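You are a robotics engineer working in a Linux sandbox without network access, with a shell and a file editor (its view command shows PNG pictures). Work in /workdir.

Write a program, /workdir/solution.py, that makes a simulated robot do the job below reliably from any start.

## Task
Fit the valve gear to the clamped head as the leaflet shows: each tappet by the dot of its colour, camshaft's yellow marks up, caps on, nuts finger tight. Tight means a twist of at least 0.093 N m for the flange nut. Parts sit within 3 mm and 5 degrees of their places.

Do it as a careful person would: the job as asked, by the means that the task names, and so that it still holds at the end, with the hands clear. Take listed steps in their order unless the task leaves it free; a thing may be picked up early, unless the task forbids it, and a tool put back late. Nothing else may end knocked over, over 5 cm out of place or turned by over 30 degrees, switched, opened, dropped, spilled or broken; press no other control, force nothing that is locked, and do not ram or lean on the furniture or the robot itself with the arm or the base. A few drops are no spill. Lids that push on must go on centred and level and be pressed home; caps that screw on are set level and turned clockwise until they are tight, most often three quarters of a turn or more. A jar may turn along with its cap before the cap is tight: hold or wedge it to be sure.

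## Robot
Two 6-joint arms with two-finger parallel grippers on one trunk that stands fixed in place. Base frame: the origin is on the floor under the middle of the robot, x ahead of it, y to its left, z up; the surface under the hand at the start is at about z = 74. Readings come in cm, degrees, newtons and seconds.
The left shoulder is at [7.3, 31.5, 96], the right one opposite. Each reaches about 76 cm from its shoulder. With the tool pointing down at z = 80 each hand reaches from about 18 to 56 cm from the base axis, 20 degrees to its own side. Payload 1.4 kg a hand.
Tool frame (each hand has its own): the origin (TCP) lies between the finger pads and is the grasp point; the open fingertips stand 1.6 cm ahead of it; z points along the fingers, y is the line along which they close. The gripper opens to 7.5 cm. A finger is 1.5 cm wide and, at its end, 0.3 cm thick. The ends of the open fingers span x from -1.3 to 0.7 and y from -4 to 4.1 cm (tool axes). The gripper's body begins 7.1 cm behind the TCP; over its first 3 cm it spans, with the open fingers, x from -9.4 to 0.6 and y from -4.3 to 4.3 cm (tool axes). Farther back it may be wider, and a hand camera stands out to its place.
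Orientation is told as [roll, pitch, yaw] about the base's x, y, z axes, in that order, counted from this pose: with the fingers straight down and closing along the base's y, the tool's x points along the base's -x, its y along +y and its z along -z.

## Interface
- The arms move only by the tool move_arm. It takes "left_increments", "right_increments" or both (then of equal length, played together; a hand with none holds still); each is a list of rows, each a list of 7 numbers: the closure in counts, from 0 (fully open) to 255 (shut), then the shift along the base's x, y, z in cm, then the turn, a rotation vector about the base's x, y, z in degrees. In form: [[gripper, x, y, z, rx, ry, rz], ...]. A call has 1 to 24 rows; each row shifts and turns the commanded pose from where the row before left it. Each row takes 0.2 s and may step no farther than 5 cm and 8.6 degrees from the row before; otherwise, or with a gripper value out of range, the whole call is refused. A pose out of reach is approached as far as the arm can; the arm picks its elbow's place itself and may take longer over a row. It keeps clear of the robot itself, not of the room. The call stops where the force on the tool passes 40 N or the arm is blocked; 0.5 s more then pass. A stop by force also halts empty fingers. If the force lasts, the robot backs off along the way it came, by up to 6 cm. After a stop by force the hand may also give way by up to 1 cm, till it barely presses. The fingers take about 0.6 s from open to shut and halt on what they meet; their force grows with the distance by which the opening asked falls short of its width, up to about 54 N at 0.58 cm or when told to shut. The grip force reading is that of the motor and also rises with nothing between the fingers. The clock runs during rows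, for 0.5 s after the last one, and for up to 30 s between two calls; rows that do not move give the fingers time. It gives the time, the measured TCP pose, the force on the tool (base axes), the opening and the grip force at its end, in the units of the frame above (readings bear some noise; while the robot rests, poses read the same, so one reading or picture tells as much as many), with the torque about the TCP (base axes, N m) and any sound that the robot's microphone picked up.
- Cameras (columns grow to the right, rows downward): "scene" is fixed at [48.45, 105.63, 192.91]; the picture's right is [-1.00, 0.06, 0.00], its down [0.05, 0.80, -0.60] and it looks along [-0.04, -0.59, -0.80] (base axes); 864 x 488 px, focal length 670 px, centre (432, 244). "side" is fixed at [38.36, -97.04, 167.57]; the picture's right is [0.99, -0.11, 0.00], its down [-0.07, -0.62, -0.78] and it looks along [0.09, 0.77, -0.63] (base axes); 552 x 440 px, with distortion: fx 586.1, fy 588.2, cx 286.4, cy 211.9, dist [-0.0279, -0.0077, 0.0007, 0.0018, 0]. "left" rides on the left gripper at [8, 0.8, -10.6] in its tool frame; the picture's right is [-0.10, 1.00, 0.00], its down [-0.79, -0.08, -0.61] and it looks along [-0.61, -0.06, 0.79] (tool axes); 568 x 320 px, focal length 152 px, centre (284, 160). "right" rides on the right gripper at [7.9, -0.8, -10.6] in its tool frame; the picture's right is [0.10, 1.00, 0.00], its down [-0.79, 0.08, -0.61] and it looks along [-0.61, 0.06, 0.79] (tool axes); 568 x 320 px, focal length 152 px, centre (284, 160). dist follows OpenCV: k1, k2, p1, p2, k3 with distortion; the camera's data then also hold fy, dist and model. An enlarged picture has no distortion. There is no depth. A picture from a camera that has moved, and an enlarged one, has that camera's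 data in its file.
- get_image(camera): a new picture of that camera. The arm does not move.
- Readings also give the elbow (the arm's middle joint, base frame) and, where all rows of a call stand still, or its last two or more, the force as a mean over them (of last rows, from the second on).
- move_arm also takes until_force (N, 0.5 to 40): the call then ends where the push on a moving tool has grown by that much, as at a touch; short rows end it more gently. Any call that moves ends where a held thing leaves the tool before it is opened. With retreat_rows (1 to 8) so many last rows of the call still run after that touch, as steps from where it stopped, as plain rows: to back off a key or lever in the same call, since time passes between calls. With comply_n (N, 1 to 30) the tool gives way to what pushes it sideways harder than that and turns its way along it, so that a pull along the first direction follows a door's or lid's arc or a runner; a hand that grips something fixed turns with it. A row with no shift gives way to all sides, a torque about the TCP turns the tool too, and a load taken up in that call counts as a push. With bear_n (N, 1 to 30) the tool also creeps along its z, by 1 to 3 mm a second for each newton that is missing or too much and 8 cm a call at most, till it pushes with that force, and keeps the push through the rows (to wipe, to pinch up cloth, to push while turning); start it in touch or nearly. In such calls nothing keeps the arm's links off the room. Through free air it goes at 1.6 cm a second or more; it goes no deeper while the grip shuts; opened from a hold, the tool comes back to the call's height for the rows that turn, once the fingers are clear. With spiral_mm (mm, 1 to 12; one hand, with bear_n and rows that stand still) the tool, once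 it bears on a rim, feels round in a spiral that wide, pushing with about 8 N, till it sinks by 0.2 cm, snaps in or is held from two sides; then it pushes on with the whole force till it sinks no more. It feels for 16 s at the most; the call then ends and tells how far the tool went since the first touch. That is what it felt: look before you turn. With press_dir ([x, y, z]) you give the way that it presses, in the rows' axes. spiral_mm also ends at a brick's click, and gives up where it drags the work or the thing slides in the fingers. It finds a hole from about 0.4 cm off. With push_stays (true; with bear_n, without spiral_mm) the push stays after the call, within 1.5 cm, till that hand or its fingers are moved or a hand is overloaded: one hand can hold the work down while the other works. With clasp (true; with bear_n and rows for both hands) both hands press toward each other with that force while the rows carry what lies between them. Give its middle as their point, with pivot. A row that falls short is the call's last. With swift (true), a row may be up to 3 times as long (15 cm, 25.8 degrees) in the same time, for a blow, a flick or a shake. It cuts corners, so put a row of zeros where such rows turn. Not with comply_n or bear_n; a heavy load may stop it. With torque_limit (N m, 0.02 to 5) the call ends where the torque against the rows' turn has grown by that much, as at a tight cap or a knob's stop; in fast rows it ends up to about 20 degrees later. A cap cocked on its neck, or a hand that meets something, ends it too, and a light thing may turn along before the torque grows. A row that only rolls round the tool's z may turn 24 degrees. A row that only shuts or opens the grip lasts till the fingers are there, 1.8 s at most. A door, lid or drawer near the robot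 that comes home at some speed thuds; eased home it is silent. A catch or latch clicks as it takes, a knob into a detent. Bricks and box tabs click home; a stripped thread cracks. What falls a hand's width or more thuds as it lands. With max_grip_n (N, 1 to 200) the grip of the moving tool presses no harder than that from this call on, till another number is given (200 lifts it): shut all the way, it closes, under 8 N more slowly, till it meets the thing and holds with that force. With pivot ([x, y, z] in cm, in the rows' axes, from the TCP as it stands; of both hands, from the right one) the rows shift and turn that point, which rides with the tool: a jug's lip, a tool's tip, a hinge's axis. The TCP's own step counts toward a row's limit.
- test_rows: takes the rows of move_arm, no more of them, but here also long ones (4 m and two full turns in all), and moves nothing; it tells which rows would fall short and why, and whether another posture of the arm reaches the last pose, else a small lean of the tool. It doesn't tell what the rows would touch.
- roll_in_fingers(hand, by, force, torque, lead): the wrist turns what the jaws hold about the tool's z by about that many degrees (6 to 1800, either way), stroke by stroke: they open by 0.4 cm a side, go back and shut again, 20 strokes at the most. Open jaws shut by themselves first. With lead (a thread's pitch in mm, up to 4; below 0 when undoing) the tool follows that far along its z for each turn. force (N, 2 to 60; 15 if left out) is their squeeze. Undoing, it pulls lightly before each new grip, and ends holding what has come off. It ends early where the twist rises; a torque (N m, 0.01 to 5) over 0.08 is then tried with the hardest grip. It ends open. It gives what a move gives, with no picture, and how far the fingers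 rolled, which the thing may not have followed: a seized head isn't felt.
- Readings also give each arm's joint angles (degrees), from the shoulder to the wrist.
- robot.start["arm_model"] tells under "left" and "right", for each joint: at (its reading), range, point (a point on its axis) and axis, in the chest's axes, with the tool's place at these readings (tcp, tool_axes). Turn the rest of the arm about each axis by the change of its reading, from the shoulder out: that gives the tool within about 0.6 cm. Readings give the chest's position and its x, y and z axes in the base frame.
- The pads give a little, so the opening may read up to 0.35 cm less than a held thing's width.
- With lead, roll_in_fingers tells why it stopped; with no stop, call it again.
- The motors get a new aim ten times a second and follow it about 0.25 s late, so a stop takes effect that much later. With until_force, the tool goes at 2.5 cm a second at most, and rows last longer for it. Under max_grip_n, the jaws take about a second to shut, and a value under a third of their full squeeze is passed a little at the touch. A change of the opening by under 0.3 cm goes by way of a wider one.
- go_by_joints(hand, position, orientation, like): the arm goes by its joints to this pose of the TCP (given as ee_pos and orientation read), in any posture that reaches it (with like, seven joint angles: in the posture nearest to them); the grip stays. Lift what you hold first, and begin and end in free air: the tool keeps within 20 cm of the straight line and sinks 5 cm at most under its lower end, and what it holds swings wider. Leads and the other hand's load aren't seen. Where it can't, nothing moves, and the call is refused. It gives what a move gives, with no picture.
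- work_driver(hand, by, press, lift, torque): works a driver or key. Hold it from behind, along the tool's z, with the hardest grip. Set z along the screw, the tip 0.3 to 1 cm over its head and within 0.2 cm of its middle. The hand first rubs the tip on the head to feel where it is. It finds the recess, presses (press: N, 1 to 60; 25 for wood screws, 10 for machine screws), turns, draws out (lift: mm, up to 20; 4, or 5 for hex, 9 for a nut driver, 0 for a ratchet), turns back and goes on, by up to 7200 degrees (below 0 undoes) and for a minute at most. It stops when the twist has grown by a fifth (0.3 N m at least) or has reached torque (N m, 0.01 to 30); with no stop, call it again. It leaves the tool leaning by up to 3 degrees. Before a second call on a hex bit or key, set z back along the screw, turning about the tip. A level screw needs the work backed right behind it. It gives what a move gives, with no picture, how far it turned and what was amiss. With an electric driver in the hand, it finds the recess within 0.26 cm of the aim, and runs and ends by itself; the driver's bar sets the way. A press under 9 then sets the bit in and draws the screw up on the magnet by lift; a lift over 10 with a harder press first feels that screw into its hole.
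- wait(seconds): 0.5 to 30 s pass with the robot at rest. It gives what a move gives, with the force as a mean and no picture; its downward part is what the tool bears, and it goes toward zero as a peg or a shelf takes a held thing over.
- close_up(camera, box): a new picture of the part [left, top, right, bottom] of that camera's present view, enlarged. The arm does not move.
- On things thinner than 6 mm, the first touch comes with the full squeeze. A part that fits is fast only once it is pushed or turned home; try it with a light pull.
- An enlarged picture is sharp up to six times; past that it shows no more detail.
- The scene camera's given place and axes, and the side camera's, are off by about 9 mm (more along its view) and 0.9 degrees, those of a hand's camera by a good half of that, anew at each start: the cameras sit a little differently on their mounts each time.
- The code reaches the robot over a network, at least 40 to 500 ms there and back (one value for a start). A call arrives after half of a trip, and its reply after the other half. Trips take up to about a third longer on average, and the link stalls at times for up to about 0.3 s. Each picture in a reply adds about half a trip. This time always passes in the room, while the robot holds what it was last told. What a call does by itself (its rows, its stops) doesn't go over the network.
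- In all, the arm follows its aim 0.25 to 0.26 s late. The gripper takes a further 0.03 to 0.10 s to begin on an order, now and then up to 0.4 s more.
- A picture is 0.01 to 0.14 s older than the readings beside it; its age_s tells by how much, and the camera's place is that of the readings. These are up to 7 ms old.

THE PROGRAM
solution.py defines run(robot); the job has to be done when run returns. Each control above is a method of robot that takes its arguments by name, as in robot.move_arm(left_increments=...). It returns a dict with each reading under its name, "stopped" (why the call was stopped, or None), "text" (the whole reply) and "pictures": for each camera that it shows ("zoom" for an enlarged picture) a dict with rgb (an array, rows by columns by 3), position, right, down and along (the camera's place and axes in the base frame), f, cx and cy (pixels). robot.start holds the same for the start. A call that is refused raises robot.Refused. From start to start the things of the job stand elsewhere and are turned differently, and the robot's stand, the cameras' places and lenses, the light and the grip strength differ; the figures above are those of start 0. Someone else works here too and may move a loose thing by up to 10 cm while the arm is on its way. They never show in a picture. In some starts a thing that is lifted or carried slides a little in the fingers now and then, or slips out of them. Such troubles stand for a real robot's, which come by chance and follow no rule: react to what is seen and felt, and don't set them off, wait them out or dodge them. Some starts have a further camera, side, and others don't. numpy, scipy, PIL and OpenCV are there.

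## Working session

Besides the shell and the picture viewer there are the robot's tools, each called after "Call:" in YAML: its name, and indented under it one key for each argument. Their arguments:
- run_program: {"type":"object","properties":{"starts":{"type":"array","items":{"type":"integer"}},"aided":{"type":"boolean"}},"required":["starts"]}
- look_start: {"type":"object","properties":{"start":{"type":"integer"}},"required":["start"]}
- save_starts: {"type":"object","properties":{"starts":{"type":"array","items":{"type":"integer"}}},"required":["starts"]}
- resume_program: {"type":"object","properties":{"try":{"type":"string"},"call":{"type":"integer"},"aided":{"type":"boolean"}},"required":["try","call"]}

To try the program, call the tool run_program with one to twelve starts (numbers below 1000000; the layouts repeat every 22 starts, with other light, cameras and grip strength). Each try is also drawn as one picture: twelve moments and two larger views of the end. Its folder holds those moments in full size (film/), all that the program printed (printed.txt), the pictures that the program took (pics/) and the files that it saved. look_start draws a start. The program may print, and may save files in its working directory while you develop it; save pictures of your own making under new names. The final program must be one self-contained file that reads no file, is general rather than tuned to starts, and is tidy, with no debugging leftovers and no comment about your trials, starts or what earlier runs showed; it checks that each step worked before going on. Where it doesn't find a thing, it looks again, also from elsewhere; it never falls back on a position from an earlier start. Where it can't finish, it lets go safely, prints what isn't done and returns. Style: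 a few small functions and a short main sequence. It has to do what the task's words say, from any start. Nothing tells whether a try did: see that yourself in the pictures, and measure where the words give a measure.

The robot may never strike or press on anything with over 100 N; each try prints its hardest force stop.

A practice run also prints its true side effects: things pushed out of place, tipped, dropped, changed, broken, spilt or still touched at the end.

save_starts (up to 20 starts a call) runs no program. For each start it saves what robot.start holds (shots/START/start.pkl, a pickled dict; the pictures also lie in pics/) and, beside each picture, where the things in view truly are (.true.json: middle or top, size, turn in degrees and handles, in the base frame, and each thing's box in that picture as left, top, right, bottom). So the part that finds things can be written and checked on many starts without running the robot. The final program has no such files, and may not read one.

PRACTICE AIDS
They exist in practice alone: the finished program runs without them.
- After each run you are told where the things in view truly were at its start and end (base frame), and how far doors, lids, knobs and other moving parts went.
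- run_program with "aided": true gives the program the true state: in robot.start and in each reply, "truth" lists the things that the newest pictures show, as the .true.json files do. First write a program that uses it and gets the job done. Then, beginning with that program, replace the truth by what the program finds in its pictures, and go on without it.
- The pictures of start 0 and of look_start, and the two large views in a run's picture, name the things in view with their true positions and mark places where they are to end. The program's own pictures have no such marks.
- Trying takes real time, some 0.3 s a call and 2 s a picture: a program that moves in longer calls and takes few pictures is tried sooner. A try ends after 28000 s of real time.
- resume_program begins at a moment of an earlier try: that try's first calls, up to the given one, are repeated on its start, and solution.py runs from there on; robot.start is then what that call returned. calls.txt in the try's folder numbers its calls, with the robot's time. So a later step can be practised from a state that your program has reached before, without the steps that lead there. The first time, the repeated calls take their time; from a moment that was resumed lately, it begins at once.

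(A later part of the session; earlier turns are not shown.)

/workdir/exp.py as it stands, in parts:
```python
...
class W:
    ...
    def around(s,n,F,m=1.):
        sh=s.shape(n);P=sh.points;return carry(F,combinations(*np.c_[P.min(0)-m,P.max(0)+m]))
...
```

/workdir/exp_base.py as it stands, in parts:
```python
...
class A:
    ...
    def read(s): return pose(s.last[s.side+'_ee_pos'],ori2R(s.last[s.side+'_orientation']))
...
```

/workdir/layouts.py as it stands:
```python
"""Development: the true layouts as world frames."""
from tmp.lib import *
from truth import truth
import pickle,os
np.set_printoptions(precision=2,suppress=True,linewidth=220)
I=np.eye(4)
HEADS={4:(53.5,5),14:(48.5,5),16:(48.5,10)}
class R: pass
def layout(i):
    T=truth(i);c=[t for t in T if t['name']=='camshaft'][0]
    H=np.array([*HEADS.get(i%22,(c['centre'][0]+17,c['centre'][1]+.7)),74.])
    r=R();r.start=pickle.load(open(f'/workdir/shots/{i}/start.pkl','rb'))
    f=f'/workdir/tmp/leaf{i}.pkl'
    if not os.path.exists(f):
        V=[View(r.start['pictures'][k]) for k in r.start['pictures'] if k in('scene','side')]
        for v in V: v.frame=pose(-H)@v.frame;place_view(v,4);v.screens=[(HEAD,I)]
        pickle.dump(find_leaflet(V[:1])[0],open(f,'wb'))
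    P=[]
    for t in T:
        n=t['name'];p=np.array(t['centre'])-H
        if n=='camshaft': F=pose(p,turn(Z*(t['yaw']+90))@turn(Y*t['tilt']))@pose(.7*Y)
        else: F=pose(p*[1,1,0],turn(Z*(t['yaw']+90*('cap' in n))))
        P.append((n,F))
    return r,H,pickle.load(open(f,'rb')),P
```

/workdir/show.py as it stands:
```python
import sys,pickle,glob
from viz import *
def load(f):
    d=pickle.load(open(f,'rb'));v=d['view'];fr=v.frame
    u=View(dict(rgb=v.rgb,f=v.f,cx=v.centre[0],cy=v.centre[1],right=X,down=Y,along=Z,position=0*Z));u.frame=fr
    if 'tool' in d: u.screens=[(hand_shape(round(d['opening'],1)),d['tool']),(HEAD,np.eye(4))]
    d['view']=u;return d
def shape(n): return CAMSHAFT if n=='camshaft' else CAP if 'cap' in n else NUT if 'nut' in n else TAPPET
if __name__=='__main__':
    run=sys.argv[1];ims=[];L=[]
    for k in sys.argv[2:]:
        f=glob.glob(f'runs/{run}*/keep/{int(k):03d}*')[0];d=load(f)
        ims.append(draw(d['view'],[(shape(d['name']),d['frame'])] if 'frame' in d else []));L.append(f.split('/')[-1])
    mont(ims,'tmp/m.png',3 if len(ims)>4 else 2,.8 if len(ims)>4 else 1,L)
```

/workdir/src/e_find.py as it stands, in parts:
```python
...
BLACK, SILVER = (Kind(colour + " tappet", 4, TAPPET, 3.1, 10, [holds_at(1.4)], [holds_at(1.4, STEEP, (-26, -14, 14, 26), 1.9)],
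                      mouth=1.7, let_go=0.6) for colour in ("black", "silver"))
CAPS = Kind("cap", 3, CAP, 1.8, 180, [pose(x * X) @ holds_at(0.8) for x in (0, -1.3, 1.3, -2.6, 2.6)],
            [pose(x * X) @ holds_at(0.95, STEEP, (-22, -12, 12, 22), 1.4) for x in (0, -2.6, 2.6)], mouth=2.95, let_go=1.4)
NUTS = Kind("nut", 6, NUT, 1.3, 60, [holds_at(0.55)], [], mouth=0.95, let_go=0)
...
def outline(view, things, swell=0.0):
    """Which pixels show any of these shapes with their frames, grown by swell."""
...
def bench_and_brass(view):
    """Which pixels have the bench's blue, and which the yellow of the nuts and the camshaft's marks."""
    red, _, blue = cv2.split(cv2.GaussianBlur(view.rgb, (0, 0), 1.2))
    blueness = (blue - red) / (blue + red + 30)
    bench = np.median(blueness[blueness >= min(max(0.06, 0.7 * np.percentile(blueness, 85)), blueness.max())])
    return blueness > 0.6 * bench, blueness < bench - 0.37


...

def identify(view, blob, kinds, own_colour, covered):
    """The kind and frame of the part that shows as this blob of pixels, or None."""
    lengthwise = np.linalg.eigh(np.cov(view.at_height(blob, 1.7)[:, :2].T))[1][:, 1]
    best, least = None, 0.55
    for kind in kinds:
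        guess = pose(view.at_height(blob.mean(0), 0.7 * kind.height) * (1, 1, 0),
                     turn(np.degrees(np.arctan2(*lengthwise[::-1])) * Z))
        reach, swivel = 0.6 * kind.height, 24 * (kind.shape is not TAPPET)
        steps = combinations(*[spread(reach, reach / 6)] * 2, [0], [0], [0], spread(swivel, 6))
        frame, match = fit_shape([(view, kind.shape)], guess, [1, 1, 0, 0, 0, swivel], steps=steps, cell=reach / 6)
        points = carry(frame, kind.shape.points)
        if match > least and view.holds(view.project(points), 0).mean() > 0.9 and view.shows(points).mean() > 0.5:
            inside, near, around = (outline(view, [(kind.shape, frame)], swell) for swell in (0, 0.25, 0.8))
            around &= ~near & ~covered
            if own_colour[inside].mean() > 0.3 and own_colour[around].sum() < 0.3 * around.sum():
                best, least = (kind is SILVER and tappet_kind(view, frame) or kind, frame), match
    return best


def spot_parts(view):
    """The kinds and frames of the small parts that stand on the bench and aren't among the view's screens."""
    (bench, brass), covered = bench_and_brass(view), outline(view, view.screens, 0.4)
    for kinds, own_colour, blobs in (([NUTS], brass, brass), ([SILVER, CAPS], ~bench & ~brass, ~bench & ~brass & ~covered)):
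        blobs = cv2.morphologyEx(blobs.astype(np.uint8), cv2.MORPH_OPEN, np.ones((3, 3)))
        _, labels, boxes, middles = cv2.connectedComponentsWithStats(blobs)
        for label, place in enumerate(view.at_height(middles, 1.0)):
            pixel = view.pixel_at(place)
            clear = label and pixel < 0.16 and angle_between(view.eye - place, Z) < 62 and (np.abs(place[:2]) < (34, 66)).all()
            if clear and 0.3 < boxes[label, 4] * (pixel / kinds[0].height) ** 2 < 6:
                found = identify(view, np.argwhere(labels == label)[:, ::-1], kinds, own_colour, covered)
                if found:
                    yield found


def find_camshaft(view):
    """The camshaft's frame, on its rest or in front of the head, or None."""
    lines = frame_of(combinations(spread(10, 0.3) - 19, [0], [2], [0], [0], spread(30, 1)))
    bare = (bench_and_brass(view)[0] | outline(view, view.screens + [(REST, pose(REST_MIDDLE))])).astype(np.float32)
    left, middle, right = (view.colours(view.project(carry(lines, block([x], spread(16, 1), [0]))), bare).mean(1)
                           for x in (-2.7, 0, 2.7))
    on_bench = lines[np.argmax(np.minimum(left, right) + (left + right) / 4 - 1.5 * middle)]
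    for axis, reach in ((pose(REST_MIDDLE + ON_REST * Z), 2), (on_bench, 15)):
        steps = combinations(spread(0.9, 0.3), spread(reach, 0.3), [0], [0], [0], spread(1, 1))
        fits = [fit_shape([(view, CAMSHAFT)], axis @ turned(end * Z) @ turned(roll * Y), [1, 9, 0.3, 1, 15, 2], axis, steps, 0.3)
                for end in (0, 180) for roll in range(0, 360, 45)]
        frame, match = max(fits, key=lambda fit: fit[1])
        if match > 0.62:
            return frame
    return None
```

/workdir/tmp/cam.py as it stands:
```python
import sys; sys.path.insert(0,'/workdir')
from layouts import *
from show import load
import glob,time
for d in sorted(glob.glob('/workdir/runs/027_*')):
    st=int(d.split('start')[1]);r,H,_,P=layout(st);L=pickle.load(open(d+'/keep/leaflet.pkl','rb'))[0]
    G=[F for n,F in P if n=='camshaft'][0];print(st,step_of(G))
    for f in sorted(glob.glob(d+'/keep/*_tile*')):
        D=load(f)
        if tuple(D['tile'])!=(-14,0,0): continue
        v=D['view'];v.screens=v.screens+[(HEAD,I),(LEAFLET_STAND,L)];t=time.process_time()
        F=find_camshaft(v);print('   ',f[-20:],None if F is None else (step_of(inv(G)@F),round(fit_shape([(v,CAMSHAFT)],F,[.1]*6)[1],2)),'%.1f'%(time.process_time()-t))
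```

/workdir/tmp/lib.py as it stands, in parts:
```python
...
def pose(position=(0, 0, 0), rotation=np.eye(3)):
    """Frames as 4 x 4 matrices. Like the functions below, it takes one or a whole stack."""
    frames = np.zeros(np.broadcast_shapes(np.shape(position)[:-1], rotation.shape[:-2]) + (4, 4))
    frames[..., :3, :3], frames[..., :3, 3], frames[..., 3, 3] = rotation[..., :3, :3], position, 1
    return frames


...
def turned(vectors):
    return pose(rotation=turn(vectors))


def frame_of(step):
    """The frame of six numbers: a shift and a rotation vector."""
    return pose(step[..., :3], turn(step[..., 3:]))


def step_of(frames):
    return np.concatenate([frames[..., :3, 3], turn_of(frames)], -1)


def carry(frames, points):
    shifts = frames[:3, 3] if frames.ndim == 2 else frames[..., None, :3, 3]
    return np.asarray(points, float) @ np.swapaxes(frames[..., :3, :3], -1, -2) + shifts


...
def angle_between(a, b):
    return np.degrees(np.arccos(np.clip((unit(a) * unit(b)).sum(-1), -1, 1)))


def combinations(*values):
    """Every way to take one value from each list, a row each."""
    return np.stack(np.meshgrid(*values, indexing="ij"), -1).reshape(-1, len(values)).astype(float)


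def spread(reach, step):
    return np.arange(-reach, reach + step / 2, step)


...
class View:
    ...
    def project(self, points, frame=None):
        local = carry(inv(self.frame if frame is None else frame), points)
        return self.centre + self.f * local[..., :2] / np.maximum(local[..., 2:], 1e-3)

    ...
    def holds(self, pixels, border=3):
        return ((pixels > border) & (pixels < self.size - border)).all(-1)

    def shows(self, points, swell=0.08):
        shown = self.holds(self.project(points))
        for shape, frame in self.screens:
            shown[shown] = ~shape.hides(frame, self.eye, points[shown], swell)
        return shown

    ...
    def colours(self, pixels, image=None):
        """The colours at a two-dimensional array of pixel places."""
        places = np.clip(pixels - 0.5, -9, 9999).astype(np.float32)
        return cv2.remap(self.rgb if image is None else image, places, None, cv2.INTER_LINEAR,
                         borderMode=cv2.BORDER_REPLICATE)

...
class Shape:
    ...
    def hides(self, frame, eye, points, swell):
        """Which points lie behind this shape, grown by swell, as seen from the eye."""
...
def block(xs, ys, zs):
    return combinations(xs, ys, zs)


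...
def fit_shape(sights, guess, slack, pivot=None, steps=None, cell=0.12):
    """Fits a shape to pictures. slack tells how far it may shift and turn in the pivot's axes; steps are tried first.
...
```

```bash
cd /workdir && python3 - <<'E'
s=open('src/e_find.py').read()
a=s.index('def find_camshaft')
s=s[:a]+'''def yellow_marks(view, frame):
    """For each mark that a camshaft at this frame would show to the view, whether it is yellow there."""
    marks = carry(frame, np.mean(YELLOW_MARKS, axis=1) + 0.1 * Z)
    shown = view.shows(marks) & ~CAMSHAFT.hides(frame, view.eye, marks, 0) & (angle_between(view.eye - marks, frame[:3, 2]) < 65)
    brass = cv2.dilate(bench_and_brass(view)[1].astype(np.uint8), np.ones((5, 5)))
    return (view.colours(view.project(marks)[None], brass)[0] > 0)[shown]


def row_of_lobes(view, axes):
    """Of these frames, shifted along their y, the one at which the picture is dark like the row of lobes."""
    ys = spread(32, 0.25)
    lobes = (np.abs(spread(17.5, 0.25)[:, None] - BORES).min(1) < 0.65).astype(np.float32)
    shades = np.where(outline(view, view.screens), np.log(120), view.shades[0][..., 0])
    rows = sum(view.colours(view.project(carry(axes, block([x], ys, [0.5]))), shades) for x in (-0.5, 0.5))
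    scores = cv2.filter2D(rows, -1, (lobes.mean() - lobes)[None]) * (np.abs(ys) < 15)
    best, along = np.unravel_index(scores.argmax(), scores.shape)
    return axes[best] @ pose(ys[along] * Y)


def find_camshaft(view):
    """The camshaft's frame, on its rest or in front of the head, or None."""
    steps = combinations(spread(0.9, 0.3), spread(0.9, 0.3), [0], [0], [0], spread(2, 1))
    on_bench = frame_of(combinations(spread(10, 0.5) - 19, [0], [2], [0], [0], spread(30, 1.5)))
    for axis in (pose(REST_MIDDLE + ON_REST * Z), row_of_lobes(view, on_bench)):
        if view.shows(carry(axis, block([0], (-22, -20, 20, 22), [1]))).all():
            fits = [fit_shape([(view, CAMSHAFT)], axis @ turned(end * Z) @ turned(roll * Y), [1, 1, 0.3, 1, 15, 2], axis, steps, 0.3)
                    for end in (0, 180) for roll in range(0, 360, 45)]
            scores = [match + (np.where(yellow_marks(view, frame), 0.04, -0.1).sum() if match > 0.55 else 0) for frame, match in fits]
            if max(scores) > 0.72:
                return fits[np.argmax(scores)][0]
    return None


'''
s=s.replace('''def identify(view, blob, kinds, own_colour, covered):
    """The kind and frame of the part that shows as this blob of pixels, or None."""
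''','''def identify(view, blob, kinds, blobs, covered):
    """The kind and frame of the part that shows as this blob, one of the blobs that a mask holds, or None."""
''').replace("own_colour[inside].mean() > 0.3 and own_colour[around].sum() < 0.3 * around.sum()","blobs[inside].mean() > 0.25 and blobs[around].sum() < 0.3 * around.sum()")
s=s.replace("for kinds, own_colour, blobs in (([NUTS], brass, brass), ([SILVER, CAPS], ~bench & ~brass, ~bench & ~brass & ~covered)):","for kinds, blobs in (([NUTS], brass), ([SILVER, CAPS], ~bench & ~brass & ~covered)):").replace("kinds, own_colour, covered)","kinds, blobs, covered)")
open('src/e_find.py','w').write(s)
s=open('tmp/cam.py').read()
s=s.replace("sorted(glob.glob(d+'/keep/*_tile*'))","sorted(glob.glob(d+'/keep/*_tile*')+glob.glob(d+'/keep/*_leaf*')+glob.glob(d+'/keep/*_deck*'))").replace("if tuple(D['tile'])!=(-14,0,0): continue","if st not in(4,14,16,7) or ('tile' in D and tuple(D['tile'])!=(-14,0,0)): continue")
s=s.replace("        F=find_camshaft(v)","        if not v.holds(v.project(G[:3,3])): continue\n        ax=row_of_lobes(v,frame_of(combinations(spread(10, 0.5) - 19, [0], [2], [0], [0], spread(30, 1.5))));print(step_of(ax)[[0,1,5]],v.shows(carry(G, block([0], (-22, -20, 20, 22), [1])))*1,end='')\n        F=find_camshaft(v)")
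open('tmp/cam.py','w').write(s)
E
python3 -c "import dev;dev.load()" && (python3 tmp/det.py > tmp/o1.txt & python3 tmp/cam.py; wait; cat tmp/o1.txt)
```

```text
0 [-17.    0.    3.9   0.    0.    0. ]
10 [-17.    0.    3.9   0.    0.    0. ]
14 [-22.41  -1.     2.    -1.56   0.01 178.99]
[-22.51  -0.5   -1.5 ] [1 1 0 0]    p/001_scene_deck.pkl None 0.2
[-22.51  -0.25  -1.5 ] [1 1 1 1]    p/002_scene_leaf.pkl (array([-0.36,  0.44,  0.39,  0.73, -0.29, -0.1 ]), np.float64(0.86)) 2.3
[-22.51  -0.5   -1.5 ] [0 0 1 1]    p/005_scene_tile.pkl None 0.1
[-22.04  -1.5   -1.5 ] [0 1 0 0]    ep/014_side_leaf.pkl None 1.0
[-22.04  -1.5   -1.5 ] [1 1 1 1]    ep/017_side_tile.pkl None 2.0
[-22.03  -1.    -1.5 ] [0 0 1 1]    ep/029_left_tile.pkl None 0.1
[-22.    8.5   0. ] [1 1 0 0]    p/039_right_tile.pkl None 0.1
16 [-23.03  -7.1    2.     0.05   1.    -6.  ]
[-22.78  -7.46  -6.  ] [0 0 1 1]    p/001_scene_deck.pkl None 0.2
[-22.78  -7.46  -6.  ] [0 0 1 1]    p/002_scene_leaf.pkl None 1.3
[-22.78  -7.46  -6.  ] [0 0 1 1]    p/005_scene_tile.pkl None 1.0
[-22.71  -6.71  -6.  ] [0 0 1 1]    ep/013_side_deck.pkl None 0.1
[-22.71  -6.71  -6.  ] [1 1 1 1]    ep/014_side_leaf.pkl (array([ 0.01,  0.01,  0.1 , -0.16, -1.26,  0.14]), np.float64(0.81)) 2.2
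[-21.74   2.49  -6.  ] [0 0 1 1]    ep/017_side_tile.pkl None 0.1
[-22.76  -7.21  -6.  ] [1 1 1 1]    ep/029_left_tile.pkl (array([-0.04,  0.17, -0.24,  0.31, -1.25, -0.11]), np.float64(0.81)) 1.5
[-21.8    2.49  -4.5 ] [0 0 1 1]    p/039_right_tile.pkl None 0.2
18 [-17.    0.    3.9   0.    0.    0. ]
3 [-17.    0.    3.9   0.    0.    0. ]
4 [-25.13   4.8    2.     4.76  90.91  -4.68]
[-25.95   5.22  -6.  ] [1 1 0 0]    p/001_scene_deck.pkl None 1.0
[-24.95   5.22  -6.  ] [1 1 1 1]    p/002_scene_leaf.pkl (array([  -0.01,   -0.1 ,   -0.03,   -0.03, -178.56,    0.2 ]), np.float64(0.78)) 2.2
[-26.94  -4.23  -6.  ] [1 1 0 0]    p/005_scene_tile.pkl None 0.1
[-25.06   4.23  -6.  ] [1 1 0 0]    ep/017_side_tile.pkl None 0.1
[-25.97  -4.48  -6.  ] [1 1 0 0]    ep/029_left_tile.pkl None 0.1
[-24.95   5.22  -6.  ] [0 0 1 1]    p/039_right_tile.pkl None 0.1
7 [-17.   -0.    3.9   0.    0.    0. ]
[-18.08   3.     1.5 ] [1 1 1 1]    p/001_scene_deck.pkl (array([-0.14,  0.26, -0.18,  0.12,  0.67, -0.07]), np.float64(0.82)) 1.4
[-18.     3.25   0.  ] [1 1 1 1]    p/002_scene_leaf.pkl (array([-0.07,  0.14, -0.03,  0.07,  1.96,  0.12]), np.float64(0.82)) 1.1
[-17.93   2.75  -1.5 ] [1 1 0 0]    p/005_scene_tile.pkl None 0.2
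[-15.72 -10.75   1.5 ] [0 0 0 0]    ep/013_side_deck.pkl None 0.2
[-17.18 -10.62  -9.  ] [0 0 0 0]    ep/014_side_leaf.pkl None 0.1
[-15.72 -10.75   1.5 ] [1 1 1 1]    ep/017_side_tile.pkl None 1.1
[-17.5    9.25   0.  ] [1 1 0 0]    ep/029_left_tile.pkl None 0.1
[-16.69  -8.72  -4.5 ] [0 0 0 0]    p/039_right_tile.pkl None 0.1
0 [4, 4, 0, 3, 6] 03n 03n 04n 04n 04n 06s 06b 06b 06s 06b 07s 08c 08c 11s 12b 15n 20c  8.7
10 [4, 4, 0, 3, 6] 03n 03n 03n 03n 03n 03n 03c 03c 05s 05b 05s 05s 05b 06b 06s 06b 08c  10.5
14 [4, 4, 0, 3, 6] 03n 03n 03n 03n 03c 03c 04n 04n 06s 06s 07s 08c 11b 11s 17b 18b 31b  9.8
16 [4, 4, 0, 3, 6] 03n 03n 03n 03n 03n 03c 04n 04c 05s 05b 06s 06b 06b 06s 07b 07s 08c  11.4
18 [4, 4, 0, 3, 6] 03n 03n 03n 03n 03n 03c 03c 04s 07c 15n 17b 17s 18s 22s 22b 30b 30b  9.7
3 [4, 4, 0, 3, 6] 03n 03n 03n 03n 03c 04c 05s 05b 06s 06b 06b 06s 07s 07b 14n 19c 34n  8.6
4 [4, 4, 0, 3, 6] 03n 03n 03n 03n 03n 03c 03c 04n 04c 06b 06s 06s 06b 06s 06b 06b 06s  11.9
7 [4, 4, 0, 3, 6] 03n 03n 03n 03n 03c 04n 04n 04c 06s 06s 06b 06b 07s 08c 10b 11b 11s  9.1
```

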